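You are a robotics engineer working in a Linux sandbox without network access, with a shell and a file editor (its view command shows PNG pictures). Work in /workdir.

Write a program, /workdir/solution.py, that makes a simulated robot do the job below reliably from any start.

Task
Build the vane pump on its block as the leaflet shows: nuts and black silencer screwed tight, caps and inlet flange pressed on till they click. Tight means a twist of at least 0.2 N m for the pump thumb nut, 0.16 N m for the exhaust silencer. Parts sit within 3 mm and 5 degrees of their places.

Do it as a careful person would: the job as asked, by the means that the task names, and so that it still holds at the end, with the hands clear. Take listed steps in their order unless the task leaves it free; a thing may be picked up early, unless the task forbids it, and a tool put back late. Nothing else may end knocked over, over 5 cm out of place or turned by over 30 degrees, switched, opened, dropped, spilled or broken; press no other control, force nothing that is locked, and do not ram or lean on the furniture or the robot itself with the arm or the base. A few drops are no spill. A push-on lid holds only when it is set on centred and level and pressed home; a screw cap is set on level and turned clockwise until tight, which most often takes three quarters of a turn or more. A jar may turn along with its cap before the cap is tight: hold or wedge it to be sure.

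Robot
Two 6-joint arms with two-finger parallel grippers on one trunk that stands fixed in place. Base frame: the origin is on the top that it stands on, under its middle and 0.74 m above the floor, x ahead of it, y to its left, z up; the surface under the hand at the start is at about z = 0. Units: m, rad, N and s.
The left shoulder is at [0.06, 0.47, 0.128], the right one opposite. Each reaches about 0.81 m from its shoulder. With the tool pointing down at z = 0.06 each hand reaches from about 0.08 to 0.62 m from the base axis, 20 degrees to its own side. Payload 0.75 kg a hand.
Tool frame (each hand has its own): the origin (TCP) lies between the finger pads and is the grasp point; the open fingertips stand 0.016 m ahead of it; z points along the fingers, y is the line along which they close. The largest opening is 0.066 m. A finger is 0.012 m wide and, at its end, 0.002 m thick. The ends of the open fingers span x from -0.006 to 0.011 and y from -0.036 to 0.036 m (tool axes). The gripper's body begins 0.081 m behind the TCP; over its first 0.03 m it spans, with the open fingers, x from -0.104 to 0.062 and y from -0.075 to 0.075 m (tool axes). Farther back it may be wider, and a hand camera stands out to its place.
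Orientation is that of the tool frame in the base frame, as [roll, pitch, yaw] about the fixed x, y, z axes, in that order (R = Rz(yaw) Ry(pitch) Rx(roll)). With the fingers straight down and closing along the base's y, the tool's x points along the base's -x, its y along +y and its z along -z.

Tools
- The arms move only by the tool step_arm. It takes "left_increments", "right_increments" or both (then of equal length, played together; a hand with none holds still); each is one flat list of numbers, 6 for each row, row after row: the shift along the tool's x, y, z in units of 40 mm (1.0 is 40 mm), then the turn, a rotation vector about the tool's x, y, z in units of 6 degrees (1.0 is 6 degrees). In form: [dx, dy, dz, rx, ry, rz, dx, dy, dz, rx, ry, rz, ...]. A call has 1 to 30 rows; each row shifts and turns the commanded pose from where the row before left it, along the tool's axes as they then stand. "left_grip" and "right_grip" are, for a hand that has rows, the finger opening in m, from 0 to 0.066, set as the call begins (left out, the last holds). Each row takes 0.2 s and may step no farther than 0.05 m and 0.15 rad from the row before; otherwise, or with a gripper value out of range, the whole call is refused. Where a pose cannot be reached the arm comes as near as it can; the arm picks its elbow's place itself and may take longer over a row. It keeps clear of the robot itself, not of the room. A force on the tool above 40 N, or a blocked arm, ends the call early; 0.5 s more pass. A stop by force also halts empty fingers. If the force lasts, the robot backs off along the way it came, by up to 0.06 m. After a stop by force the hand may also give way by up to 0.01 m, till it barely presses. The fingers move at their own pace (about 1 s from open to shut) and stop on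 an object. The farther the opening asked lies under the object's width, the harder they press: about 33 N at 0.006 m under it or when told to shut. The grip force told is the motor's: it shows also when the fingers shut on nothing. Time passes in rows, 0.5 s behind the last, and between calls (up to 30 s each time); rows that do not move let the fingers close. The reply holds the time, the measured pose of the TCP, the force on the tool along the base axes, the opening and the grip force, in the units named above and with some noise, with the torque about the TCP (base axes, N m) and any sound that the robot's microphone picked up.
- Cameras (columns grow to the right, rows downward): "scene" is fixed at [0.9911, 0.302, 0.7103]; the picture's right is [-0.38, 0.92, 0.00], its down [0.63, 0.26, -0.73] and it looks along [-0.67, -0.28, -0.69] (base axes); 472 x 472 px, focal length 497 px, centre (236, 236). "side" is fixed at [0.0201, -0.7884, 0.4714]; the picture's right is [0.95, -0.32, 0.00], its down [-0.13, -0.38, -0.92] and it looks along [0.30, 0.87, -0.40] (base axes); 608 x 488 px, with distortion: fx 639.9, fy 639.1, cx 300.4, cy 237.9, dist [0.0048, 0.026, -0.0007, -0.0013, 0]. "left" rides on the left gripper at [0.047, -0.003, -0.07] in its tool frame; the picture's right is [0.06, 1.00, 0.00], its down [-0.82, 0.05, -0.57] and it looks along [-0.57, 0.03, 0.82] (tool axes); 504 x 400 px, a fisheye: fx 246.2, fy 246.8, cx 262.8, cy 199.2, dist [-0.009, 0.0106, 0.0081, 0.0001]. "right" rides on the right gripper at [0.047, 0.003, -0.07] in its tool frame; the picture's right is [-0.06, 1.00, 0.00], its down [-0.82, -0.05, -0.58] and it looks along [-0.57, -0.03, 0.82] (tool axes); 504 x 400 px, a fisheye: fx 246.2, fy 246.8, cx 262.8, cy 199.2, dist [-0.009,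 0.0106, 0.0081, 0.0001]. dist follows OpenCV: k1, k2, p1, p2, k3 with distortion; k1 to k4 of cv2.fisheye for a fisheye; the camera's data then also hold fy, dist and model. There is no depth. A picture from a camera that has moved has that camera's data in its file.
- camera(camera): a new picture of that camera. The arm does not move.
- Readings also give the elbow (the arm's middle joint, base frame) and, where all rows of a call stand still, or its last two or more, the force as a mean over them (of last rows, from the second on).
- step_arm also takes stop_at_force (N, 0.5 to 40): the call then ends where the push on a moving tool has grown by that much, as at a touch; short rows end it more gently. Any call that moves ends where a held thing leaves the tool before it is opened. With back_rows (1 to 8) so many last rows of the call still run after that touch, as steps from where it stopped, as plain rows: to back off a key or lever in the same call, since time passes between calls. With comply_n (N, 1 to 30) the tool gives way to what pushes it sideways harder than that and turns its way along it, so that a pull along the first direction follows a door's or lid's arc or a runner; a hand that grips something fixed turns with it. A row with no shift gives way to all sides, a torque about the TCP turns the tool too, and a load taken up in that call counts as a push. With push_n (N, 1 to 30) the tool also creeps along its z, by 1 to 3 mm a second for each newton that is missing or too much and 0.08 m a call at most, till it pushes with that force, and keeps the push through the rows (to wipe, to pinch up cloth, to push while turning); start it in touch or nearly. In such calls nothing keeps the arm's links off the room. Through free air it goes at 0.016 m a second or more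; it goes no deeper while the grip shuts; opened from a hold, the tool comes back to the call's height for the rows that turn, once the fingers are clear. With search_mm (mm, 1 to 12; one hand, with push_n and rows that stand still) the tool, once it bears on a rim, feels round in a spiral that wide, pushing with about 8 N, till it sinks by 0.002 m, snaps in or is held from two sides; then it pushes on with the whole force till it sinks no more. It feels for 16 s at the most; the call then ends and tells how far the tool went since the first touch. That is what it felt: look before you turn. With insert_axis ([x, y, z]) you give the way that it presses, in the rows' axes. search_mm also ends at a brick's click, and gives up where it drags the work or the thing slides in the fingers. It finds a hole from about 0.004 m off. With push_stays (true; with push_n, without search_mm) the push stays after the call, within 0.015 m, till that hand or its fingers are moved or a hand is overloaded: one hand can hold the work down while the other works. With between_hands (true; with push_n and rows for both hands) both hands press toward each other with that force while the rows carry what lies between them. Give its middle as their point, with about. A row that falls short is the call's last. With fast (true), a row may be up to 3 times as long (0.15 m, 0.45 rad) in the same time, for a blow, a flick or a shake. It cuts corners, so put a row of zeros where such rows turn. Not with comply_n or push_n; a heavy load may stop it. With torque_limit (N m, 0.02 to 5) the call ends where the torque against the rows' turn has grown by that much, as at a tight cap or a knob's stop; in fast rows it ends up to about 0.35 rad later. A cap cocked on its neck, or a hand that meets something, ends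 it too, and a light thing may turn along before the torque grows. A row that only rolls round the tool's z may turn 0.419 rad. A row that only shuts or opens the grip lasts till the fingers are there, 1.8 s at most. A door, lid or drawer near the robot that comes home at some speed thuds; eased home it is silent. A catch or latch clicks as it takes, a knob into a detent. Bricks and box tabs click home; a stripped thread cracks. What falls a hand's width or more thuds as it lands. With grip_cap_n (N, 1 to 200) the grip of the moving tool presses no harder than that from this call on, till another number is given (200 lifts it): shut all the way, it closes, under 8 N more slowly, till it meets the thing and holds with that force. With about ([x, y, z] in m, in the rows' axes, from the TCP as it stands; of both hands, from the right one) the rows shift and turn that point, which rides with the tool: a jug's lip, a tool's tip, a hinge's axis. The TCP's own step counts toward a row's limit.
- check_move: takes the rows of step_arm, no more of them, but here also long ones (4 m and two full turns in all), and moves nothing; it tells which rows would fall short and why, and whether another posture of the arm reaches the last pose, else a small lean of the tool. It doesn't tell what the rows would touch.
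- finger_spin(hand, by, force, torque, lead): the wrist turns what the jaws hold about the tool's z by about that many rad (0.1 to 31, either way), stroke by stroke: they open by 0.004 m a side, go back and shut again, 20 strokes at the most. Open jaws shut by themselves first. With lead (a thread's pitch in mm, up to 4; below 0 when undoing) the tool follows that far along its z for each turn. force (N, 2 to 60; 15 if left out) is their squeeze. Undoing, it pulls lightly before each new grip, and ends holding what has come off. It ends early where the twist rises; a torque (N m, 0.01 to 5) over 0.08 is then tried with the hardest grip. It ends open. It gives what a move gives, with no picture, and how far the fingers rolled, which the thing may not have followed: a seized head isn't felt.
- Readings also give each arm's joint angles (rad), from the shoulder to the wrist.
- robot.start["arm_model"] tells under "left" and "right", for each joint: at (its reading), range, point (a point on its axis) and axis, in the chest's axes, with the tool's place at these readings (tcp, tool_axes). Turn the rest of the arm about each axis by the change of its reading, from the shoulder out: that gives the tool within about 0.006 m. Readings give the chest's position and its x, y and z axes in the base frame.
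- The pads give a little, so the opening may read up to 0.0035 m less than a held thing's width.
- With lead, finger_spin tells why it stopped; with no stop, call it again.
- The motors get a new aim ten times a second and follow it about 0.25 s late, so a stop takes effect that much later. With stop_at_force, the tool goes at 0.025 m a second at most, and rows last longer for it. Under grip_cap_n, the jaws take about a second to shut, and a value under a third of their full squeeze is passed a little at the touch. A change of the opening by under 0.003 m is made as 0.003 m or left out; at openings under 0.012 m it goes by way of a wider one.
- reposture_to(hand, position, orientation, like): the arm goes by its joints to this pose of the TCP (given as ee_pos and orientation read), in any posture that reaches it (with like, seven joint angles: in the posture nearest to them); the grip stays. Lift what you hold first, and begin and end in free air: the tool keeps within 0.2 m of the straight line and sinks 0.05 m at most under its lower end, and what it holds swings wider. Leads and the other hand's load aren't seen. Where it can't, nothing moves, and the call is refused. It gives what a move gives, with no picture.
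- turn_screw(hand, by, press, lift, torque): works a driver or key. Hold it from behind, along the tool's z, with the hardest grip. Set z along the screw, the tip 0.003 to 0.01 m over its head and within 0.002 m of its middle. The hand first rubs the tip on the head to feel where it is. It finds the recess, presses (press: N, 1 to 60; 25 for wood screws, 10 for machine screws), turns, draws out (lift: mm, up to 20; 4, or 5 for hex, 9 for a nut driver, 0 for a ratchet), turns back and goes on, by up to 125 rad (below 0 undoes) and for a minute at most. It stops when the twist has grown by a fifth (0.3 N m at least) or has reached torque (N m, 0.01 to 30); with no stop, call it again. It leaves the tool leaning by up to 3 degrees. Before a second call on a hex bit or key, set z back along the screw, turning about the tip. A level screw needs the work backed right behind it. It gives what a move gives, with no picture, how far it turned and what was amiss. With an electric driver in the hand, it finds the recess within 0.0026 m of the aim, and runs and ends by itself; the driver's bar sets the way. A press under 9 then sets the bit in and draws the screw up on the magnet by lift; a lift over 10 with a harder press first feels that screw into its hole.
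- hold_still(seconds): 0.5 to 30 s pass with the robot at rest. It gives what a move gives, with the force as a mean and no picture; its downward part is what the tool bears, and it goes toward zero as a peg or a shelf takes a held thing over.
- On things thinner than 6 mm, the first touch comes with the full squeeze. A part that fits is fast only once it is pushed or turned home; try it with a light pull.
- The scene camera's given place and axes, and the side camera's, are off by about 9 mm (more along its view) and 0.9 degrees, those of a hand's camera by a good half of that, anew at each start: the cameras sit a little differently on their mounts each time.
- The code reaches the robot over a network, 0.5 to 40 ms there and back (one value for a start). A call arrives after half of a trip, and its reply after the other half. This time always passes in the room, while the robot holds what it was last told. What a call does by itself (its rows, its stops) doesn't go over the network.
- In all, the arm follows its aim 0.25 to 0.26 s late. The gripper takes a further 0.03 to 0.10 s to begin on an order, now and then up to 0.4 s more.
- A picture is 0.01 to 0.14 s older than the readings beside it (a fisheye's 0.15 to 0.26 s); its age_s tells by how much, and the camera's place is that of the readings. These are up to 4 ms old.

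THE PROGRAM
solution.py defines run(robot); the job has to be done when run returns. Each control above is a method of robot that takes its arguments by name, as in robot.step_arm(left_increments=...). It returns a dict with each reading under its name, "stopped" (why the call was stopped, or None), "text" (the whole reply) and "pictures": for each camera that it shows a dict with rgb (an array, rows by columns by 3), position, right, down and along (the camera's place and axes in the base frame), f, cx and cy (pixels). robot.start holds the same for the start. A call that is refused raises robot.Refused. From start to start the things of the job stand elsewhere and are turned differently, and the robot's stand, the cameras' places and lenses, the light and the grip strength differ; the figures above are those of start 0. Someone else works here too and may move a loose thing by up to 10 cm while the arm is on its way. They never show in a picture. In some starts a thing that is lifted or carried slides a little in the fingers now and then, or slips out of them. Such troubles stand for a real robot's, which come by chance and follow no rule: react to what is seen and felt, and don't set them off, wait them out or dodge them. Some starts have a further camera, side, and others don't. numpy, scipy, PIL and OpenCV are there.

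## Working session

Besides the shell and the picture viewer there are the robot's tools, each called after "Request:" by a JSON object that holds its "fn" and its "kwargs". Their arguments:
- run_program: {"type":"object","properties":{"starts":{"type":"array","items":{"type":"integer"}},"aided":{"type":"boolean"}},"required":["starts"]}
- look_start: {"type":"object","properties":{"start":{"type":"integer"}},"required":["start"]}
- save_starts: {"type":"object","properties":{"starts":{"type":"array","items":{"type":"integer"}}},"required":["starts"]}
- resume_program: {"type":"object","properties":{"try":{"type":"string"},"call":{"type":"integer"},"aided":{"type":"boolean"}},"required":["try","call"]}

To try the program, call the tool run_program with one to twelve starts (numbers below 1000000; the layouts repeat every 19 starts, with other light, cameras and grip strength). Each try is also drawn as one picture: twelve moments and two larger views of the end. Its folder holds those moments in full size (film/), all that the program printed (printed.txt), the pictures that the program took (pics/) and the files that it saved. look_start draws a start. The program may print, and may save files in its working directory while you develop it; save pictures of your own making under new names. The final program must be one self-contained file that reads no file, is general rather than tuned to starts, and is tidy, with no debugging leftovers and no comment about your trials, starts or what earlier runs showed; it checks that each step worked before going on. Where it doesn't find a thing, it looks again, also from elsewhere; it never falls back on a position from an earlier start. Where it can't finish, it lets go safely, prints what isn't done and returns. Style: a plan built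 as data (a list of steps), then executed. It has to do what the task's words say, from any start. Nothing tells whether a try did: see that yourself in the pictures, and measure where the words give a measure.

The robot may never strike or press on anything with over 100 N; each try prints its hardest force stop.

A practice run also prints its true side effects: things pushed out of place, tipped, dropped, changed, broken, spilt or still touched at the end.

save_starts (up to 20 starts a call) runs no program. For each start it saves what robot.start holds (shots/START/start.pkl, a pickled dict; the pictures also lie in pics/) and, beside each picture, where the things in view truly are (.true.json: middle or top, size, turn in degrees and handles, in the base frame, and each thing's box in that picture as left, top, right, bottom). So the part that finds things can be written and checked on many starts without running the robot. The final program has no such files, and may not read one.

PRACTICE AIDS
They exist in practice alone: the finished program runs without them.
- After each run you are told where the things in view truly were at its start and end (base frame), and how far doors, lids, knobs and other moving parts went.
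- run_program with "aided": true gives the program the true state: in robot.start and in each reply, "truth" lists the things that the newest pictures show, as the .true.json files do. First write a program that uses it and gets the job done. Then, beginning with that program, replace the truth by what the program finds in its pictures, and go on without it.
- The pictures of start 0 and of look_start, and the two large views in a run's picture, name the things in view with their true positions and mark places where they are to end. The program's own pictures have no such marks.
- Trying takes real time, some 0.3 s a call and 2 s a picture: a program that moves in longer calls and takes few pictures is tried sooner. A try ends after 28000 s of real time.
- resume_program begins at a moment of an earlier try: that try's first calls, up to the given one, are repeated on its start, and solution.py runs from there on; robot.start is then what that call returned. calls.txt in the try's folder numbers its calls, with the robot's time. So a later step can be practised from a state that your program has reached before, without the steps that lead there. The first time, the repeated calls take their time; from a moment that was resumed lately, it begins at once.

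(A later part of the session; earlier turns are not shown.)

```bash
cd /workdir && ls && wc -l src/*.py dev/dbg.py && cat src/a_geom.py src/b_vision.py
```

```text
dev
pics
runs
shots
solution.py
src
start0
v
  104 src/a_geom.py
  324 src/b_vision.py
  140 src/c_parts.py
  293 src/d_arm.py
   66 src/e_find.py
  128 src/f_bench.py
  185 src/g_route.py
  192 src/h_work.py
  282 src/i_fit.py
  147 src/j_fasten.py
   51 src/k_plan.py
   53 dev/dbg.py
 1965 total
import copy
from collections import namedtuple
from contextlib import suppress
from functools import lru_cache
from itertools import islice, takewhile

import cv2
import numpy as np
from scipy import fft
from scipy.ndimage import gaussian_filter, maximum_filter
from scipy.spatial import ConvexHull
from scipy.spatial.transform import Rotation

MM = 0.001
DEG = np.pi / 180


# ---------------------------------------------------------------- poses (4 x 4 matrices)

def pose(position=(0, 0, 0), turn=(0, 0, 0)):
    """The pose with this position and rotation vector."""
    T = np.eye(4)
    T[:3, :3] = cv2.Rodrigues(np.array(turn, float))[0]
    T[:3, 3] = position
    return T


def shift(x=0.0, y=0.0, z=0.0):
    return pose((x, y, z))


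def turn_x(angle):
    return pose(turn=(angle, 0, 0))


def turn_y(angle):
    return pose(turn=(0, angle, 0))


def turn_z(angle):
    return pose(turn=(0, 0, angle))


def about_z(angle):
    c, s = np.cos(angle), np.sin(angle)
    return np.array([[c, -s, 0], [s, c, 0], [0, 0, 1]])


def about_y(angle):
    c, s = np.cos(angle), np.sin(angle)
    return np.array([[c, 0, s], [0, 1, 0], [-s, 0, c]])


def inv(T):
    out = np.eye(4)
    out[:3, :3] = T[:3, :3].T
    out[:3, 3] = -T[:3, :3].T @ T[:3, 3]
    return out


def apply(T, points):
    return np.asarray(points, float) @ T[:3, :3].T + T[:3, 3]


def adjoint(T):
    """The matrix that takes twists in the frame T to the frame that T is given in."""
    x, y, z = T[:3, 3]
    out = np.zeros((6, 6))
    out[:3, :3] = out[3:, 3:] = T[:3, :3]
    out[:3, 3:] = np.array([[0, -z, y], [z, 0, -x], [-y, x, 0]]) @ T[:3, :3]
    return out


def twist(T):
    """Position and rotation vector of a pose, as six numbers."""
    return np.r_[T[:3, 3], Rotation.from_matrix(T[:3, :3]).as_rotvec()]


def yaw_of(T):
    return np.arctan2(T[1, 0] - T[0, 1], T[0, 0] + T[1, 1])


def tilt_of(T):
    return np.arccos(np.clip(T[2, 2], -1, 1))


def wrap(angle, period=2 * np.pi):
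    return (angle + period / 2) % period - period / 2


def norm(v):
    return np.linalg.norm(v, axis=-1)


def unit(v):
    return v / (norm(v)[..., None] + 1e-12)


def turn_between(a, b):
    """The smallest rotation vector that takes direction a to direction b."""
    axis = np.cross(a, b)
    return unit(axis) * np.arctan2(norm(axis), np.dot(a, b))


# ---------------------------------------------------------------- shapes

def rounded(hx, hy, radii=0.0, at=(0, 0), step=1.5):
    """Points and outward normals round a rectangle with rounded corners (all in mm)."""
    radii = np.broadcast_to(radii, 4)
    signs = np.array([(1, 1), (-1, 1), (-1, -1), (1, -1)])
    centres = signs * ([hx, hy] - radii[:, None])
    rows = []
    for k in range(4):
        count = int(round(radii[k] * np.pi / 2 / min(step, 0.4 * radii[k] + 1e-9)))
        for a in (k + (np.arange(count) + 0.5) / max(count, 1)) * np.pi / 2:
            n = np.array([np.cos(a), np.sin(a)])
            rows.append(np.r_[centres[k] + radii[k] * n, n])
        n = np.array([np.cos((k + 1) * np.pi / 2), np.sin((k + 1) * np.pi / 2)])
        a, b = centres[k] + radii[k] * n, centres[(k + 1) % 4] + radii[(k + 1) % 4] * n
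        count = int(round(norm(b - a) / step))
        rows += [np.r_[a + (b - a) * (i + 0.5) / count, n] for i in range(count)]
    return (np.array(rows) + [*at, 0, 0]) * [MM, MM, 1, 1]


def circle(radius, at=(0, 0), step=1.5):
    return rounded(radius, radius, radius, at, step)


def flatted(radius, half_x, at=(0, 0)):
    """A circle with two flats at x = +-half_x (mm)."""
    rows = circle(radius, step=0.8)
    flat = np.abs(rows[:, 0]) > half_x * MM
    side = np.sign(rows[flat, 0])
    rows[flat, 0], rows[flat, 2], rows[flat, 3] = side * half_x * MM, side, 0
    return rows + [at[0] * MM, at[1] * MM, 0, 0]


class Prism:
    """A convex outline drawn up from z0 to z1 (mm). `edges` names those that show in a
    picture: t(op rim), b(ottom rim), s(ides' silhouette); h makes it a hole's mouth."""
    DIRECTIONS = np.array([(np.cos(a), np.sin(a)) for a in np.arange(24) * np.pi / 12])

    def __init__(self, outline, z0, z1, edges="tbs", weight=1.0):
        self.outline, self.z0, self.z1 = outline, z0 * MM, z1 * MM
        self.edges, self.weight = edges, weight
        self.support = (outline[:, :2] @ self.DIRECTIONS.T).max(0)
        self.solid = "h" not in edges and z1 > z0
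        self.levels = np.linspace(self.z0, self.z1, max(int((z1 - z0) / 1.5), 1) + 2)[1:-1]

    def lines(self, eye):
        """Runs of edge points, each with its tangents, that face an eye at this place."""
        xy, n = self.outline[:, :2], self.outline[:, 2:]
        facing = ((eye[:2] - xy) * n).sum(1)
        tangents = np.c_[-n[:, 1], n[:, 0], np.zeros(len(n))]
        runs = []
        for name, z, open_to_eye in (("t", self.z1, eye[2] > self.z1), ("b", self.z0, eye[2] < self.z0)):
            if name in self.edges:
                seen = np.full(len(xy), open_to_eye) | ((facing > 0) & self.solid)
                runs.append((np.c_[xy, np.full(len(xy), z)], tangents, seen))
        if "s" in self.edges:
            for i in (np.argmax(np.roll(facing, 1) * (facing <= 0) > 0), np.argmax(np.roll(facing, 1) * (facing > 0) < 0)):
                corner = self.corner(i, facing)
                count = len(self.levels)
                runs.append((np.c_[np.tile(corner, (count, 1)), self.levels], np.tile([0., 0, 1], (count, 1)),
                             np.full(count, facing.max() > 0)))
        return runs

    def corner(self, i, facing):
        """Where the outline turns away from the eye, between its points i - 1 and i."""
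        a, b = self.outline[i - 1], self.outline[i]
        if a[2:] @ b[2:] < 0.7:
            return np.linalg.solve([a[2:], b[2:]], [a[:2] @ a[2:], b[:2] @ b[2:]])
        share = np.clip(facing[i - 1] / (facing[i - 1] - facing[i] + 1e-12), 0, 1)
        return a[:2] + (b[:2] - a[:2]) * share

    def placed(self, T):
        """This prism, standing upright on another, at T."""
        R = about_z(yaw_of(T))[:2, :2]
        outline = np.c_[self.outline[:, :2] @ R.T + T[:2, 3], self.outline[:, 2:] @ R.T]
        return Prism(outline, (self.z0 + T[2, 3]) / MM, (self.z1 + T[2, 3]) / MM, self.edges.replace("b", ""))

    def planes(self):
        normals = np.r_[np.c_[self.DIRECTIONS, np.zeros(24)], [[0, 0, 1], [0, 0, -1]]]
        return normals, np.r_[self.support, self.z1, -self.z0]

    def skin(self):
        """Points on the rims, and on the sides of a slim prism."""
        count = int((self.z1 - self.z0) / 0.006) + 2 if np.ptp(self.outline[:, 1]) < 0.05 else 2
        rim = self.outline[::2, :2]
        return np.concatenate([np.c_[rim, np.full(len(rim), z)] for z in np.linspace(self.z0, self.z1, count)])


class Lump:
    """The convex body round some corners (mm), with no edges to look for."""
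    solid = True

    def __init__(self, corners):
        self.hull = ConvexHull(np.asarray(corners) * MM)
        self.equations = np.unique(self.hull.equations.round(6), axis=0)

    def lines(self, eye):
        return []

    def planes(self):
        return self.equations[:, :3], -self.equations[:, 3]

    def skin(self):
        pairs = {tuple(sorted(face[[k - 1, k]])) for face in self.hull.simplices for k in range(3)}
        ends = [self.hull.points[list(pair)] for pair in pairs]
        return np.concatenate([np.linspace(a, b, int(norm(b - a) / 0.02) + 2) for a, b in ends])


class Wire:
    """A straight edge from a to b (mm)."""
    solid, weight = False, 1.0

    def __init__(self, a, b, count=16):
        self.points = (np.array(a) + np.outer((np.arange(count) + 0.5) / count, np.subtract(b, a))) * MM
        self.tangents = np.tile(unit(np.subtract(b, a)), (count, 1))

    def lines(self, eye):
        return [(self.points, self.tangents, np.full(len(self.points), True))]


class Solid:
    """A shape's convex bodies and points on them, for telling how near two things come."""
    FAR = 0.02

    def __init__(self, shape):
        normals, offsets = zip(*(prism.planes() for prism in shape if prism.solid))
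        self.normals, self.offsets = np.concatenate(normals), np.concatenate(offsets)
        self.first = np.cumsum([0] + [len(body) for body in offsets[:-1]])
        self.points = np.unique(np.concatenate([prism.skin() for prism in shape if prism.solid]), axis=0)
        self.low, self.high = self.points.min(0), self.points.max(0)
        self.middle = (self.low + self.high) / 2
        self.radius = norm(self.points - self.middle).max()

    def distance(self, points):
        near = points[((points > self.low - self.FAR) & (points < self.high + self.FAR)).all(1)]
        if not len(near):
            return self.FAR
        return min(np.maximum.reduceat(near @ self.normals.T - self.offsets, self.first, 1).min(), self.FAR)

    def apart(self, other, T):
        """The gap to another solid that stands at T in this one's frame, up to FAR."""
        middle = apply(T, other.middle)
        if norm(middle - np.clip(middle, self.low, self.high)) > other.radius + self.FAR:
            return self.FAR
        return min(self.distance(apply(T, other.points)), other.distance(apply(inv(T), self.points)))


def hidden(planes, eye, points, margin):
    """Which points a convex body (normals, offsets), grown by the margin, hides from the eye."""
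    normals, offsets = planes
    room = offsets + margin - normals @ eye
    pace = (points - eye) @ normals.T
    at = room / np.where(np.abs(pace) < 1e-12, 1e-12, pace)
    enter = np.where(pace < 0, at, 0).max(1)
    leave = np.where(pace >= 0, at, 1).min(1)
    return enter < np.minimum(leave, 1)


def moved(planes, T):
    normals = planes[0] @ T[:3, :3].T
    return normals, planes[1] + normals @ T[:3, 3]


def bodies(shape, T):
    """The convex bodies of a shape (a list of prisms) that stands at T."""
    return [moved(prism.planes(), T) for prism in shape if prism.solid]


def visible_edges(shape, eye, run_length=4):
    """Edge points of a shape with tangents, the number of the short piece each belongs to,
    weights, and whether the shape itself leaves them in view."""
    columns, pieces = [], 0
    for index, prism in enumerate(shape):
        for points, tangents, seen in prism.lines(eye):
            piece = np.arange(len(points)) * max(len(points) // run_length, 1) // len(points)
            columns.append((points, tangents, pieces + piece, np.full(len(points), prism.weight), seen,
                            np.full(len(points), index)))
            pieces += piece[-1] + 1
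    points, tangents, piece, weight, seen, owner = (np.concatenate(c) for c in zip(*columns))
    for index, prism in enumerate(shape):
        if prism.solid:
            others = np.flatnonzero(seen & (owner != index))
            seen[others] = ~hidden(prism.planes(), eye, points[others], -0.25 * MM)
    return points, tangents, piece, weight, seen


# ---------------------------------------------------------------- pictures

class View:
    """A fisheye picture, the camera's pose, and the convex bodies that stand in its way."""

    def __init__(self, picture, T):
        self.rgb, self.T = picture["rgb"], T
        self.focal = np.array([picture["f"], picture["fy"]], float)
        self.centre = np.array([picture["cx"], picture["cy"]], float)
        self.dist = np.array(picture["dist"], float)
        self.image = cv2.GaussianBlur(self.rgb.astype(np.float32), (0, 0), 0.6)
        self.screens, self.chart = [], None

    def bend(self, angle):
        a2, k = angle * angle, self.dist
        return 1 + a2 * (k[0] + a2 * (k[1] + a2 * (k[2] + a2 * k[3])))

    def project(self, points):
        local = (points - self.T[:3, 3]) @ self.T[:3, :3]
        radius = np.hypot(local[..., 0], local[..., 1]) + 1e-12
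        angle = np.arctan2(radius, local[..., 2])
        return local[..., :2] * (angle * self.bend(angle) / radius)[..., None] * self.focal + self.centre

    def rays(self, pixels):
        flat = (np.asarray(pixels, float) - self.centre) / self.focal
        radius = norm(flat) + 1e-12
        angle = radius
        for _ in range(6):
            angle = radius / self.bend(angle)
        local = np.concatenate([flat * (np.sin(angle) / radius)[..., None], np.cos(angle)[..., None]], -1)
        return local @ self.T[:3, :3].T

    def on_level(self, pixels, z):
        """Where the rays through these pixels meet the level z."""
        rays = self.rays(pixels)
        return self.T[:3, 3] + rays * ((z - self.T[2, 3]) / np.minimum(rays[..., 2], -1e-6))[..., None]

    def inside(self, pixels, border=5):
        rows, columns = self.rgb.shape[:2]
        return ((pixels > border).all(-1) & (pixels < [columns - border, rows - border]).all(-1)
                & (norm(pixels - self.centre) < 1.03 * self.focal[0]))

    def sees(self, points, margin=1.5 * MM):
        seen = self.inside(self.project(points))
        for screen in self.screens:
            seen[seen] = ~hidden(screen, self.T[:3, 3], points[seen], margin)
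        return seen

    def sample(self, pixels, image=None):
        pixels = pixels.astype(np.float32)
        return cv2.remap(self.image if image is None else image, pixels[..., 0], pixels[..., 1],
                         cv2.INTER_CUBIC, borderMode=cv2.BORDER_REPLICATE)


class Edges:
    """How strong an edge the picture has across each visible piece of a shape's edges,
    at offsets of up to `reach` pixels from where the pose T puts them."""
    STEP = 0.5
    FAINT = 0.02

    def __init__(self, view, shape, T, reach):
        points, tangents, piece, weight, seen = visible_edges(shape, apply(inv(T), view.T[:3, 3]))
        self.share = 0.0
        self.offsets = np.arange(-reach, reach + 0.01, self.STEP)
        facing = seen.sum()
        seen[seen] = view.sees(apply(T, points[seen]))
        seen &= np.bincount(piece, seen)[piece] >= np.minimum(np.bincount(piece)[piece], 3)
        self.index = np.flatnonzero(seen)
        self.count = 0
        if not seen.any():
            return
        self.share = seen.sum() / facing
        points, tangents = points[seen], tangents[seen]
        _, first, size = np.unique(piece[seen], return_index=True, return_counts=True)
        self.count, self.first, self.size = len(first), first, size
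        self.pixels = view.project(apply(T, points))
        along = view.project(apply(T, points + 0.5 * MM * tangents)) - self.pixels
        self.normals = unit(np.c_[along[:, 1], -along[:, 0]])
        length = np.add.reduceat(norm(along) * 3, first)
        self.weight = weight[seen][first] * np.minimum(length / 6, 1)
        steps = np.r_[self.offsets[0] - self.STEP, self.offsets, self.offsets[-1] + self.STEP]
        profile = self.mean(view.sample(self.pixels[:, None] + self.normals[:, None] * steps[:, None]))
        self.slope = (profile[:, 2:] - profile[:, :-2]) / (2 * self.STEP) / (profile.mean((1, 2), keepdims=True) + 30)
        grey = self.slope.mean(-1)
        self.strength = np.sqrt(grey ** 2 + 2 * ((self.slope - grey[..., None]) ** 2).mean(-1))
        nudges = np.eye(6) * 1e-5
        rates = [((view.project(apply(T, points + d[:3] + np.cross(d[3:], points))) - self.pixels)
                  * self.normals).sum(1) / 1e-5 for d in nudges]
        self.rates = self.mean(np.array(rates).T)

    def mean(self, values):
        return np.add.reduceat(values, self.first) / self.size.reshape(-1, *[1] * (values.ndim - 1))

    def peaks(self, keep=3):
        """Offsets and credit (0 to 1) of the strongest edges across each piece."""
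        s = self.strength
        left, mid, right = s[:, :-2], s[:, 1:-1], s[:, 2:]
        height = np.where((mid >= left) & (mid > right), mid, 0)
        place = self.offsets[1:-1] + self.STEP * 0.5 * (right - left) / np.maximum(2 * mid - left - right, 1e-9)
        best = np.argsort(-height, 1)[:, :keep]
        height, place = np.take_along_axis(height, best, 1), np.take_along_axis(place, best, 1)
        credit = height ** 2 / (height ** 2 + self.FAINT ** 2) * np.sqrt(height / (height[:, :1] + 1e-9))
        return np.where(height > 0, place, 0), credit


class Fit:
    """A fitted pose, the share of the visible edges that the picture bears out (score),
    their weight in all (support), the share of edges in view, and the pose's covariance."""

    def __init__(self, T, score=0.0, support=0.0, share=0.0, covariance=None):
        self.T, self.score, self.support, self.share, self.covariance = T, score, support, share, covariance


def fit_shape(views, shape, guess, spread, reaches=(6, 3, 2), start=None):
    """Move a shape from the guessed pose onto the edges in the views. `spread` tells how far
    off the guess may be: six standard deviations along and about the shape's axes, or a covariance."""
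    spread = np.asarray(spread, float)
    prior = np.diag(spread ** -2.0) if spread.ndim == 1 else np.linalg.inv(spread)
    T = guess if start is None else start
    for reach in reaches:
        found = [e for e in (Edges(view, shape, T, reach + 1) for view in views) if e.count]
        if not found:
            return Fit(T)
        rates = np.concatenate([e.rates for e in found])
        weight = np.concatenate([e.weight for e in found])
        place, credit = (np.concatenate(c) for c in zip(*(e.peaks() for e in found)))
        away, move = twist(inv(guess) @ T), np.zeros(6)
        for width in np.geomspace(0.6 * reach, max(0.2 * reach, 0.5), 8):
            match = credit * np.exp(-0.5 * ((place - (rates @ move)[:, None]) / width) ** 2)
            belief = weight[:, None] * match * credit / (match.sum(1, keepdims=True) + 0.1) / (0.4 + width) ** 2
            information = (rates.T * belief.sum(1)) @ rates + prior
            move = np.linalg.solve(information, rates.T @ (belief * place).sum(1) - prior @ away)
        T = T @ pose(move[:3], move[3:])
    agree = (credit * np.exp(-0.5 * ((place - (rates @ move)[:, None]) / 0.6) ** 2)).max(1)
    return Fit(T, (weight * agree).sum() / weight.sum(), (weight * agree).sum(),
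               max(e.share for e in found), np.linalg.inv(information))
```

```bash
cd /workdir && cat src/c_parts.py src/d_arm.py
```

```text
# ---------------------------------------------------------------- the pump (sizes in mm)

PAD_X, PAD_TOP, STUD_TOP, SHAFT_TOP = 29.2, 34.0, 113.3, 119.3
STUD_Y, SHAFT_Y, BORE_Y = 42.0, 6.0, 9.5
PORT_X, PORT_Y, PORT_FOOT = -43.0, 51.1, 32.6
RACK_X, RACK_FOOT, RACK_TOP = -120.9, 4.0, 10.6

BLOCK_SHAPE = [
    Prism(rounded(70.5, 100.7, step=2.5), 0, 5.9, "t"),
    Prism(rounded(65, 73.75, 4, step=2.5), 5.9, 26.2, "t"),
    Prism(rounded(63.6, 72.8, 4, step=2.5), 5.9, 6.9, "b"),
    Prism(rounded(28.75, 54.9, [20.6, 20.6, 7.2, 7.2], (PAD_X, 0), step=2), 26.2, PAD_TOP, "t"),
    Prism(rounded(14.15, 70, 0, (RACK_X, 0), step=2.5), 0, RACK_TOP, "t"),
    Prism(flatted(6, 4, (PAD_X, SHAFT_Y)), PAD_TOP, 116.5, "bs"),
    Prism(flatted(4.0, 2.7, (PAD_X, SHAFT_Y)), 116.5, SHAFT_TOP, "t"),
    *[prism for y in (STUD_Y, -STUD_Y) for prism in (
        Prism(circle(2.9, (PAD_X, y)), PAD_TOP, 103.5, "s"),
        Prism(circle(2.15, (PAD_X, y)), 103.5, STUD_TOP, "ts"))],
    *[prism for y, radius, top in ((PORT_Y, 6.0, 42.8), (0, 3.5, 42.8), (-PORT_Y, 3.7, 38.6)) for prism in (
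        Prism(circle(12, (PORT_X, y)), 26.2, PORT_FOOT, "t"),
        Prism(circle(radius, (PORT_X, y)), PORT_FOOT, top))]]


def plate_shape(height, bore, bore_y):
    holes = [circle(3.85, (0, STUD_Y)), circle(3.85, (0, -STUD_Y)), circle(bore, (0, bore_y))]
    return [Prism(rounded(28, 54, [20.4, 20.4, 6.4, 6.4]), 0, height), *[Prism(hole, 0, height, "th") for hole in holes]]


def rotor_shape(height):
    slots = [rounded(8, 2.38, 0, (x, 0), step=1) for x in (15.65, -15.65)]
    holes = [flatted(6.45, 4.35), *[slot[np.abs(slot[:, 0]) < 18.1 * MM] for slot in slots]]
    return [Prism(circle(18.5), 0, height), *[Prism(hole, 0, height, "th") for hole in holes]]


def vane_shape(height):
    return [Prism(rounded(6.5, 2, step=1), 0, height)]


class Kind:
    """A kind of thing; its frame lies in the middle of its foot. Of a part: `period` is the turn after
    which it looks the same (0 if round), `width` what the fingers close on, `grip` how high up they hold
    it, `tint` the least and most of its redness, blueness and lightness against the table, `rests` the
    ways it can lie (turns about x and y in degrees, the likeliest first), `sides` the yaws of the hand on
    it, `aside` how far the pads stand off its axis."""

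    def __init__(self, name, shape, period=0, width=0, grip=0, tint=None, rests=(), sides=(0,), aside=0):
        self.name, self.shape, self.solid = name, shape, Solid(shape)
        self.period, self.width, self.grip, self.tint = period, width * MM, grip * MM, tint
        self.sides, self.aside, self.height = sides, aside * MM, self.solid.high[2]
        self.top = [Prism(prism.outline, prism.z1 / MM, prism.z1 / MM, "t") for prism in shape
                    if isinstance(prism, Prism) and prism.z1 > self.height - 0.003]
        self.rests = [self.rest(turn_x(x * DEG) @ turn_y(y * DEG)) for x, y in rests]

    def rest(self, R):
        centred = R @ shift(z=-self.height / 2)
        return shift(z=-apply(centred, self.solid.points)[:, 2].min()) @ centred


GREY = ((-0.07, -0.1, -1.0), (0.07, 0.08, 0.6))
BLACK = ((-0.1, -0.1, -2.0), (0.1, 0.1, -0.3))
BRASS = ((0.0, -1.3, -1.2), (0.26, -0.1, 0.5))
BLUE = ((-0.5, 0.08, -0.8), (-0.04, 0.6, 0.3))
ORANGE = ((0.17, -1.1, -0.9), (0.6, -0.15, 0.3))
BROWN = ((0.1, -1.1, -1.5), (0.7, -0.08, 0.2))
RED = ((0.2, -0.14, -1.2), (1.2, 0.14, 0.2))
FLAT, ROLLING, ANYHOW = [(0, 0)], [(0, 0), (0, 90)], [(0, 0), (0, 90), (0, 180)]
FALLEN = [(90, 0), (0, 90), (0, 0)]

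TALL_ROTOR = Kind("tall rotor", rotor_shape(30), np.pi, 37, 14, GREY, ROLLING, range(0, 180, 15))
SHORT_ROTOR = Kind("short rotor", rotor_shape(20), np.pi, 37, 10, GREY, ROLLING, range(0, 180, 15))
TALL_STATOR = Kind("tall stator", plate_shape(30, 22.3, BORE_Y), 2 * np.pi, 56, 16, GREY, FLAT, (90, 270))
SHORT_STATOR = Kind("short stator", plate_shape(20, 22.3, BORE_Y), 2 * np.pi, 56, 11, GREY, FLAT, (90, 270))
DIVIDING_PLATE = Kind("dividing plate", plate_shape(10, 7, SHAFT_Y), 2 * np.pi, 56, 7.5, BRASS, FLAT, (90, 270))
END_PLATE = Kind("end plate", plate_shape(12, 7, SHAFT_Y), 2 * np.pi, 56, 8, BLUE, FLAT, (90, 270))
BROWN_VANE = Kind("brown vane", vane_shape(29), np.pi, 4, 26, BROWN, FALLEN, aside=1.5)
BLACK_VANE = Kind("black vane", vane_shape(19), np.pi, 4, 16, BLACK, FALLEN, aside=1.5)
NUT = Kind("pump thumb nut", [Prism(circle(12.5), 8.2, 18), Prism(circle(7), 0, 8.2, "bs"),
                              Prism(circle(4), 0, 18, "th")], 0, 25.5, 11, BRASS, ANYHOW)
SILENCER = Kind("exhaust silencer", [Prism(circle(15.9), 9, 36), Prism(circle(10.6), 0, 9, "bs"),
                                     Prism(circle(12.9), 36, 40, "t"), Prism(circle(5.2), 0, 9, "bh")],
                0, 32, 28, BLACK, [(0, 90), (0, 0), (0, 180)])
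SHAFT_CAP = Kind("shaft cap", [Prism(circle(10.4), 0, 17)], 0, 22, 10, ORANGE, ANYHOW)
BALLAST_CAP = Kind("ballast cap", [Prism(circle(9.4), 0, 18)], 0, 20, 11, RED, ANYHOW)
FLANGE = Kind("inlet flange", [Prism(circle(14.6), 27, 30, "t"), Prism(circle(10.2), 0, 27, "bs"),
                               Prism(circle(7.4), 0, 30, "th")], 0, 30, 28, GREY, [(0, 0), (0, 80.5), (0, 180)])
SCATTERED = [TALL_STATOR, SHORT_STATOR, DIVIDING_PLATE, END_PLATE, TALL_ROTOR, SHORT_ROTOR, SILENCER, FLANGE,
             NUT, NUT, SHAFT_CAP, BALLAST_CAP]
RACKED = [(BROWN_VANE, 54), (BROWN_VANE, 18), (BLACK_VANE, -18), (BLACK_VANE, -54)]


# ---------------------------------------------------------------- what else is in the way (mm)

def box(x, y, z):
    return np.array([(a, b, c) for a in x for b in y for c in z], float)


BLOCK = Kind("block", BLOCK_SHAPE)
LEAFLET = Kind("leaflet", [
    Wire((0, -213, 0), (0, 213, 0), 60), Wire((133, -213, 241), (133, 213, 241), 60),
    *[Wire((0, y, 0), (147, y, 266), 48) for y in (213, -213)],
    Lump(np.r_[box((1, 200), (-212, 212), (0,)), box((148, 155), (-212, 212), (266,))])])
TRUNK = Kind("trunk", [Prism(circle(51, step=4), 0, 65), Prism(circle(38, step=4), 65, 135),
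                       Lump(np.r_[box((-25, 25), (-25, 25), (135,)), box((-150, 0), (-25, 25), (400,))])])
ARM_FOOT = Kind("arm's foot", [Prism(circle(104, step=6), 0, 25), Prism(circle(80, step=6), 25, 200)])


# ---------------------------------------------------------------- the hand (tool frame, mm)

DOWN = turn_y(np.pi)
FULL_GAP = 0.066
MOUNTS = {"left": pose((0.047, -0.003, -0.0692), (-0.4900, -0.4622, 1.4605)),
          "right": pose((0.0475, 0.003, -0.0705), (-0.4688, -0.4988, 1.5755))}
FINGER_EDGES = [((7.2, 0, 16), (-0.6, 0, 16), 8), ((-2.2, 0.2, 14), (-23.3, 6.1, -44), 48),
                ((8.6, 2.8, 14), (13.8, 14.3, -12), 24), ((13.8, 14.3, -12), (17.35, 22.3, -30), 24)]
FINGER_CORNERS = [
    np.r_[box((-1.6, 8.2), (0, 2), (16,)), box((-11.6, 13.8), (2.8, 14.3), (-12,)),
          box((-20.5, 19), (5.3, 25), (-37,)), box((-26.5, 19), (7, 27), (-52,)), box((-24, 19), (7.5, 27), (-60,))],
    np.r_[box((19,), (6, 25), (-38,)), box((26.5,), (6, 25.5), (-46.5,)), box((28,), (7, 26.5), (-53,)),
          box((-18, 24), (7.5, 27), (-59,)), box((-18, 20), (8, 27), (-80,))]]
BODY = [Lump(corners) for corners in (
    box((-35, 30), (-80, 80), (-120, -74)), box((-111, -30), (-33, 33), (-140, -76)),
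    box((20, 66), (-16, 16), (-90, -57)), box((-40, 40), (-40, 40), (-230, -115)))]


def finger_edges(gap):
    apart = np.array([0, gap / MM / 2, 0])
    return [Wire((a + apart) * (1, side, 1), (b + apart) * (1, side, 1), count)
            for a, b, count in FINGER_EDGES for side in (1, -1)]


@lru_cache(None)
def fingers(gap_mm):
    return [Lump((corners + (0, gap_mm / 2, 0)) * (1, side, 1)) for corners in FINGER_CORNERS for side in (1, -1)]


@lru_cache(None)
def hand(gap_mm):
    return Solid(fingers(gap_mm) + BODY)


# ---------------------------------------------------------------- the arms

SHOULDER = np.array([0.06, 0.47, 0.128])
UPPER_ARM, ELBOW_OFFSET, FOREARM, HAND = 0.3, 0.05955, 0.3, 0.1998
LOWEST = np.array([-2.2, -1.7, 0.45, -2.0, 0.25, -3.0])
HIGHEST = np.array([2.9, 1.15, 2.95, 2.0, 2.15, 3.0])
ROW = np.r_[[0.04] * 3, [6 * DEG] * 3]


class Trouble(Exception):
    """Something went wrong that a new attempt may mend."""


class Moved(Trouble):
    """A part isn't where it was when the grasp was planned."""


class Chain:
    """The six joints of one arm, as drawn."""

    def __init__(self, side):
        self.sign = -1 if side == "left" else 1
        self.shoulder = SHOULDER * [1, -self.sign, 1]

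    def links(self, q):
        """The tool's pose, and a point on each joint's axis with that axis."""
        s = self.sign
        waist = about_z(s * q[0])
        upper = waist @ about_y(q[1])
        fore = upper @ about_y(q[2])
        rolled = fore @ about_z(s * q[3])
        T = np.eye(4)
        T[:3, :3] = rolled @ about_y(q[4]) @ about_z(s * q[5])
        elbow = self.shoulder + upper @ [ELBOW_OFFSET, 0, UPPER_ARM]
        wrist = elbow + fore[:, 2] * FOREARM
        T[:3, 3] = wrist + T[:3, 2] * HAND
        points = np.array([self.shoulder, self.shoulder, elbow, wrist, wrist, wrist])
        return T, points, np.array([(0, 0, s), waist[:, 1], waist[:, 1], s * fore[:, 2], rolled[:, 1], s * T[:3, 2]])

    def tool(self, q):
        return self.links(q)[0]

    def screws(self, q):
        """The twist of each joint about the base's origin, as columns."""
        _, points, axes = self.links(q)
        return np.c_[np.cross(points, axes), axes].T

    def joints(self, T):
        """The joint angles for a pose of the tool (stretched out if it lies too far)."""
        wrist = T[:3, 3] - T[:3, 2] * HAND - self.shoulder
        azimuth, radius = np.arctan2(wrist[1], wrist[0]), np.hypot(wrist[0], wrist[1])
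        upper, slant = np.hypot(ELBOW_OFFSET, UPPER_ARM), np.arctan2(ELBOW_OFFSET, UPPER_ARM)
        bend = np.arccos(np.clip((wrist @ wrist - upper ** 2 - FOREARM ** 2) / (2 * upper * FOREARM), -1, 1))
        lean = np.arctan2(radius, wrist[2]) - np.arctan2(FOREARM * np.sin(bend), upper + FOREARM * np.cos(bend))
        M = (about_z(azimuth) @ about_y(lean + bend)).T @ T[:3, :3]
        return np.array([self.sign * azimuth, lean - slant, bend + slant, self.sign * np.arctan2(M[1, 2], M[0, 2]),
                         np.arccos(np.clip(M[2, 2], -1, 1)), self.sign * np.arctan2(M[2, 1], -M[2, 0])])

    @staticmethod
    def levers(q):
        """How far the wrist stands out from the shoulder and from the elbow."""
        fore = FOREARM * np.sin(q[1] + q[2])
        return np.array([UPPER_ARM * np.sin(q[1]) + ELBOW_OFFSET * np.cos(q[1]) + fore, fore])


class Arm:
    """One arm. Joint angles are those that the motors read; poses are true ones, by way of
    `errors`: six joint offsets, two link flexes, the base's twist and the fingers' twist."""
    ERROR_SPREAD = np.r_[[0.015] * 3, [0.05] * 3, [0.015] * 2, [0.002] * 3, [0.004] * 3, [0.0003] * 3, [0.003] * 3]
    PLAY = np.array([0.0007, 0.0008, 0.001, 0.0015, 0.0015, 0.002])
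    FLEX = np.array([0.0015, 0.002, 0.002, 0.007, 0.005, 0.012])

    def __init__(self, robot, side):
        self.robot, self.side, self.chain = robot, side, Chain(side)
        self.errors = np.zeros(20)
        self.mount = MOUNTS[side]
        self.held, self.stopped, self.sounds = None, None, ""
        self.read(robot.start)
        self.aim, self.drive, self.sag = self.q, np.zeros(6), np.zeros(6)

    def listen(self, reply):
        self.sounds += str(reply.get("heard", ""))
        return reply

    def read(self, reply):
        T = np.eye(4)
        T[:3, :3] = Rotation.from_euler("xyz", reply[self.side + "_orientation"]).as_matrix()
        T[:3, 3] = reply[self.side + "_ee_pos"]
        self.q = self.chain.joints(T)
        self.gap, self.squeeze = reply[self.side + "_finger_gap"], reply[self.side + "_finger_force"]
        self.torque = T[:3, 2] @ reply[self.side + "_torque"]
        self.posture = list(reply[self.side + "_joint angles"])
        self.force = np.array(reply[self.side + "_ft_force"]) #DEV
        return self.listen(reply)

    # Between readings and true poses

    def offsets(self, q):
        return self.errors[:6] + np.r_[0, self.errors[6:8] * self.chain.levers(q), 0, 0, 0]

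    def frames(self):
        return pose(self.errors[8:11], self.errors[11:14]), pose(self.errors[14:17], self.errors[17:20])

    def tool(self, q=None):
        q = self.q if q is None else q
        base, tips = self.frames()
        return base @ self.chain.tool(q + self.offsets(q)) @ tips

    def joints(self, T):
        base, tips = self.frames()
        true = self.chain.joints(inv(base) @ T @ inv(tips))
        return true - self.offsets(true - self.offsets(true))

    def reaches(self, T):
        q = self.joints(T)
        return (q > LOWEST).all() and (q < HIGHEST).all()

    def error_rates(self, q):
        """How each of the errors moves the hand, as twists about the base's origin."""
        screws = self.chain.screws(q + self.offsets(q))
        return np.c_[screws, screws[:, 1:3] * self.chain.levers(q), np.eye(6), adjoint(self.tool(q))]

    # Moving against the joints' friction

    def friction(self, q):
        return np.array([3.0, 6 + 32 * self.chain.levers(q)[0], 9.5, 3.5, 4.5, 3.5]) * 0.001

    def command(self, q, drive):
        """The aim that holds the joints at q, each one about to slip the way of its drive (-1 to 1)."""
        weight = np.array([0, 63 * self.chain.levers(q)[0] - 6, 7, -1, 0.5, 0]) * 0.001
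        return q - weight - self.sag + drive * self.friction(q)

    def rows(self, aims, stride, turn):
        rows, q, T = [], self.aim, self.chain.tool(self.aim)
        for aim in aims:
            step = twist(inv(T) @ self.chain.tool(aim))
            count = int(max(norm(step[:3]) / stride, norm(step[3:]) / turn, np.abs(aim - q).max() / turn)) + 1
            for share in np.arange(1, count + 1) / count:
                between = q + (aim - q) * share
                T, before = self.chain.tool(between), T
                rows.append((twist(inv(before) @ T) / ROW, between))
            q = aim
        return rows

    def send(self, aims, grip=None, stride=0.042, turn=0.13, **options):
        """Step through these aims. Tells whether the arm went all the way."""
        rows = self.rows(aims, stride, turn)
        if turn > 0.14:
            options["fast"] = True
        if grip is not None:
            options[self.side + "_grip"] = float(np.clip(grip, 0, FULL_GAP))
        for first in range(0, len(rows), 30):
            batch = rows[first:first + 30]
            options[self.side + "_increments"] = [float(x) for row, _ in batch for x in row]
            self.stopped = self.read(self.robot.step_arm(**options))["stopped"]
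            if self.stopped:
                trace('STOP',self.stopped[:90],self.force,self.q) #DEV
                self.restart()
                return False
            self.aim = batch[-1][1]
        return True

    def allows(self, path):
        """Whether the robot would follow these joint angles without meeting its own body."""
        end = self.tool(path[-1])
        leeway = [self.joints(shift(x, y, -0.008) @ end) for x in (-0.004, 0.004) for y in (-0.004, 0.004)]
        aims = [self.command(q, 0) for q in path[::-len(path) // 24][::-1] + leeway]
        poses = [self.chain.tool(q) for q in (self.aim, *aims)]
        rows = [twist(inv(a) @ b) / ROW for a, b in zip(poses, poses[1:])]
        return "fall short" not in self.robot.check_move(**{self.side + "_increments": np.ravel(rows).tolist()})["text"]

    def follow(self, path, relax=True, **options):
        """Move along these joint angles, taking up the friction before each joint turns back."""
        aims, q, drive = [], self.q, self.drive
        for goal in path:
            turned = np.clip(drive + (goal - q) / 0.002, -1, 1)
            if np.abs(turned - drive).max() > 0.5:
                aims.append(self.command(q, turned))
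            aims.append(self.command(goal, turned))
            went, q, drive = goal - q, goal, turned
        if relax:
            aims += [aims[-1]] * 3 + [self.command(q, 0)]
        start = self.q
        if not self.send(aims, **options):
            return False
        self.drive = np.zeros(6) if relax else drive
        self.sag += 0.3 * relax * np.clip(self.q - q, -0.01, 0.01) * (np.abs(q - start) > 0.01)
        return True

    def line(self, T, step=0.012):
        """Joint angles along the straight way from the tool's pose to T."""
        start = self.tool()
        way = twist(inv(start) @ T)
        count = int(max(norm(way[:3]) / step, norm(way[3:]) / 0.1)) + 1
        return [self.joints(start @ pose(way[:3] * share, way[3:] * share)) for share in np.arange(1, count + 1) / count]

    def grip(self, gap, **options):
        """Set the fingers' opening (0 to squeeze), and wait for them."""
        for _ in range(3):
            self.send([self.aim] * 2, grip=gap, **options)
            if self.gap > gap - 0.003 if gap else self.squeeze > 10:
                break

    def relax(self, keep=0):
        """Stop pushing on whatever the tool touches, but for this share of the friction."""
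        self.drive = keep * self.drive
        self.send([self.command(self.q, self.drive)])

    def restart(self):
        """Give the arm a known aim that holds it where it is; after a stop the robot has set its own."""
        aim, self.aim, self.drive = self.command(self.q, 0), self.q, np.zeros(6)
        T = self.chain.tool(aim)
        with suppress(self.robot.Refused):
            self.read(self.robot.reposture_to(hand=self.side, position=T[:3, 3].tolist(), like=self.posture,
                                              orientation=Rotation.from_matrix(T[:3, :3]).as_euler("xyz").tolist()))
            self.aim = aim

    def part(self):
        """The pose of the part in the hand; `held` has it in the tool's frame."""
        return self.tool() @ self.held.T

    def grips(self):
        return (max(self.held.kind.width - 0.006, 0.0012) < self.gap < self.held.kind.width + 0.003
                and "left the tool" not in str(self.stopped))

    def check_grip(self):
        if self.held and not self.grips():
            raise Trouble(f"the {self.held.kind.name} isn't between the fingers")

    def clicked(self):
        """Whether a catch was heard to take, and not to come free since."""
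        return max(self.sounds.rfind("snap"), self.sounds.rfind("click")) > self.sounds.rfind("pop")

    def picture(self):
        return self.listen(self.robot.camera(camera=self.side))["pictures"][self.side]

    def view(self, picture, q=None):
        tool = self.tool(q)
        view = View(picture, tool @ self.mount)
        view.screens = bodies(fingers(round(self.gap / MM)), tool)
        return view

    def find_mount(self, pictures):
        """Where the camera sits on the hand, from the fingers' edges in pictures with this opening."""
        views, shape = [View(p, MOUNTS[self.side]) for p in pictures], finger_edges(self.gap)
        spread = [0.005] * 3 + [0.006] * 3
        starts = [np.eye(4)] + [pose(sign * 0.006 * axis) for axis in np.eye(3) for sign in (1, -1)]
        fit = max((fit_shape(views, shape, np.eye(4), spread, (20, 12, 6, 3, 2), start) for start in starts),
                  key=lambda fit: fit.support)
        self.mount = inv(fit.T) @ MOUNTS[self.side]
        return fit.score


class Calibration:
    """The block's place and the arms' errors, solved from pictures of the block."""

    def __init__(self, arms, block):
        self.arms, self.block = arms, block
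        self.covariance = None

    def solve(self, sightings, rounds=4):
        prior = np.r_[Arm.ERROR_SPREAD, Arm.ERROR_SPREAD, 0.1, 0.1, 0.5] ** -2.0
        floor = np.diag(np.r_[[0.2 * MM] * 3, [0.08 * DEG] * 3] ** 2)
        for _ in range(rounds):
            information = np.diag(prior)
            pull = -prior * np.r_[self.arms[0].errors, self.arms[1].errors, 0, 0, 0]
            to_block = adjoint(inv(self.block))
            for arm, q, view, fit in sightings:
                miss = twist(inv(self.block) @ arm.tool(q) @ arm.mount @ inv(view.T) @ fit.T)
                own = to_block @ arm.error_rates(q)
                weight = np.linalg.inv(2 * fit.covariance + floor + (own[:, :6] * Arm.PLAY ** 2) @ own[:, :6].T)
                weight /= 1 + miss @ weight @ miss / 12
                rates = np.zeros((6, 43))
                rates[:, 20 * self.arms.index(arm):][:, :20] = own
                rates[[0, 1, 5], [40, 41, 42]] = -1
                information += rates.T @ weight @ rates
                pull -= rates.T @ weight @ miss
            self.covariance = np.linalg.inv(information)
            step = self.covariance @ pull
            for index, arm in enumerate(self.arms):
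                arm.errors = arm.errors + step[20 * index:][:20]
            self.block = self.block @ shift(*step[40:42]) @ turn_z(step[42])

    def doubt(self, arm, q):
        """The covariance of the block's pose as this arm's camera should see it from these joint angles."""
        own = adjoint(inv(self.block)) @ arm.error_rates(q)
        rates = np.zeros((6, 43))
        rates[:, 20 * self.arms.index(arm):][:, :20] = own
        rates[[0, 1, 5], [40, 41, 42]] = -1
        return (2 * rates @ self.covariance @ rates.T + (own[:, :6] * Arm.FLEX ** 2) @ own[:, :6].T
                + np.diag(np.r_[[0.5 * MM] * 3, [0.1 * DEG] * 3] ** 2))
```

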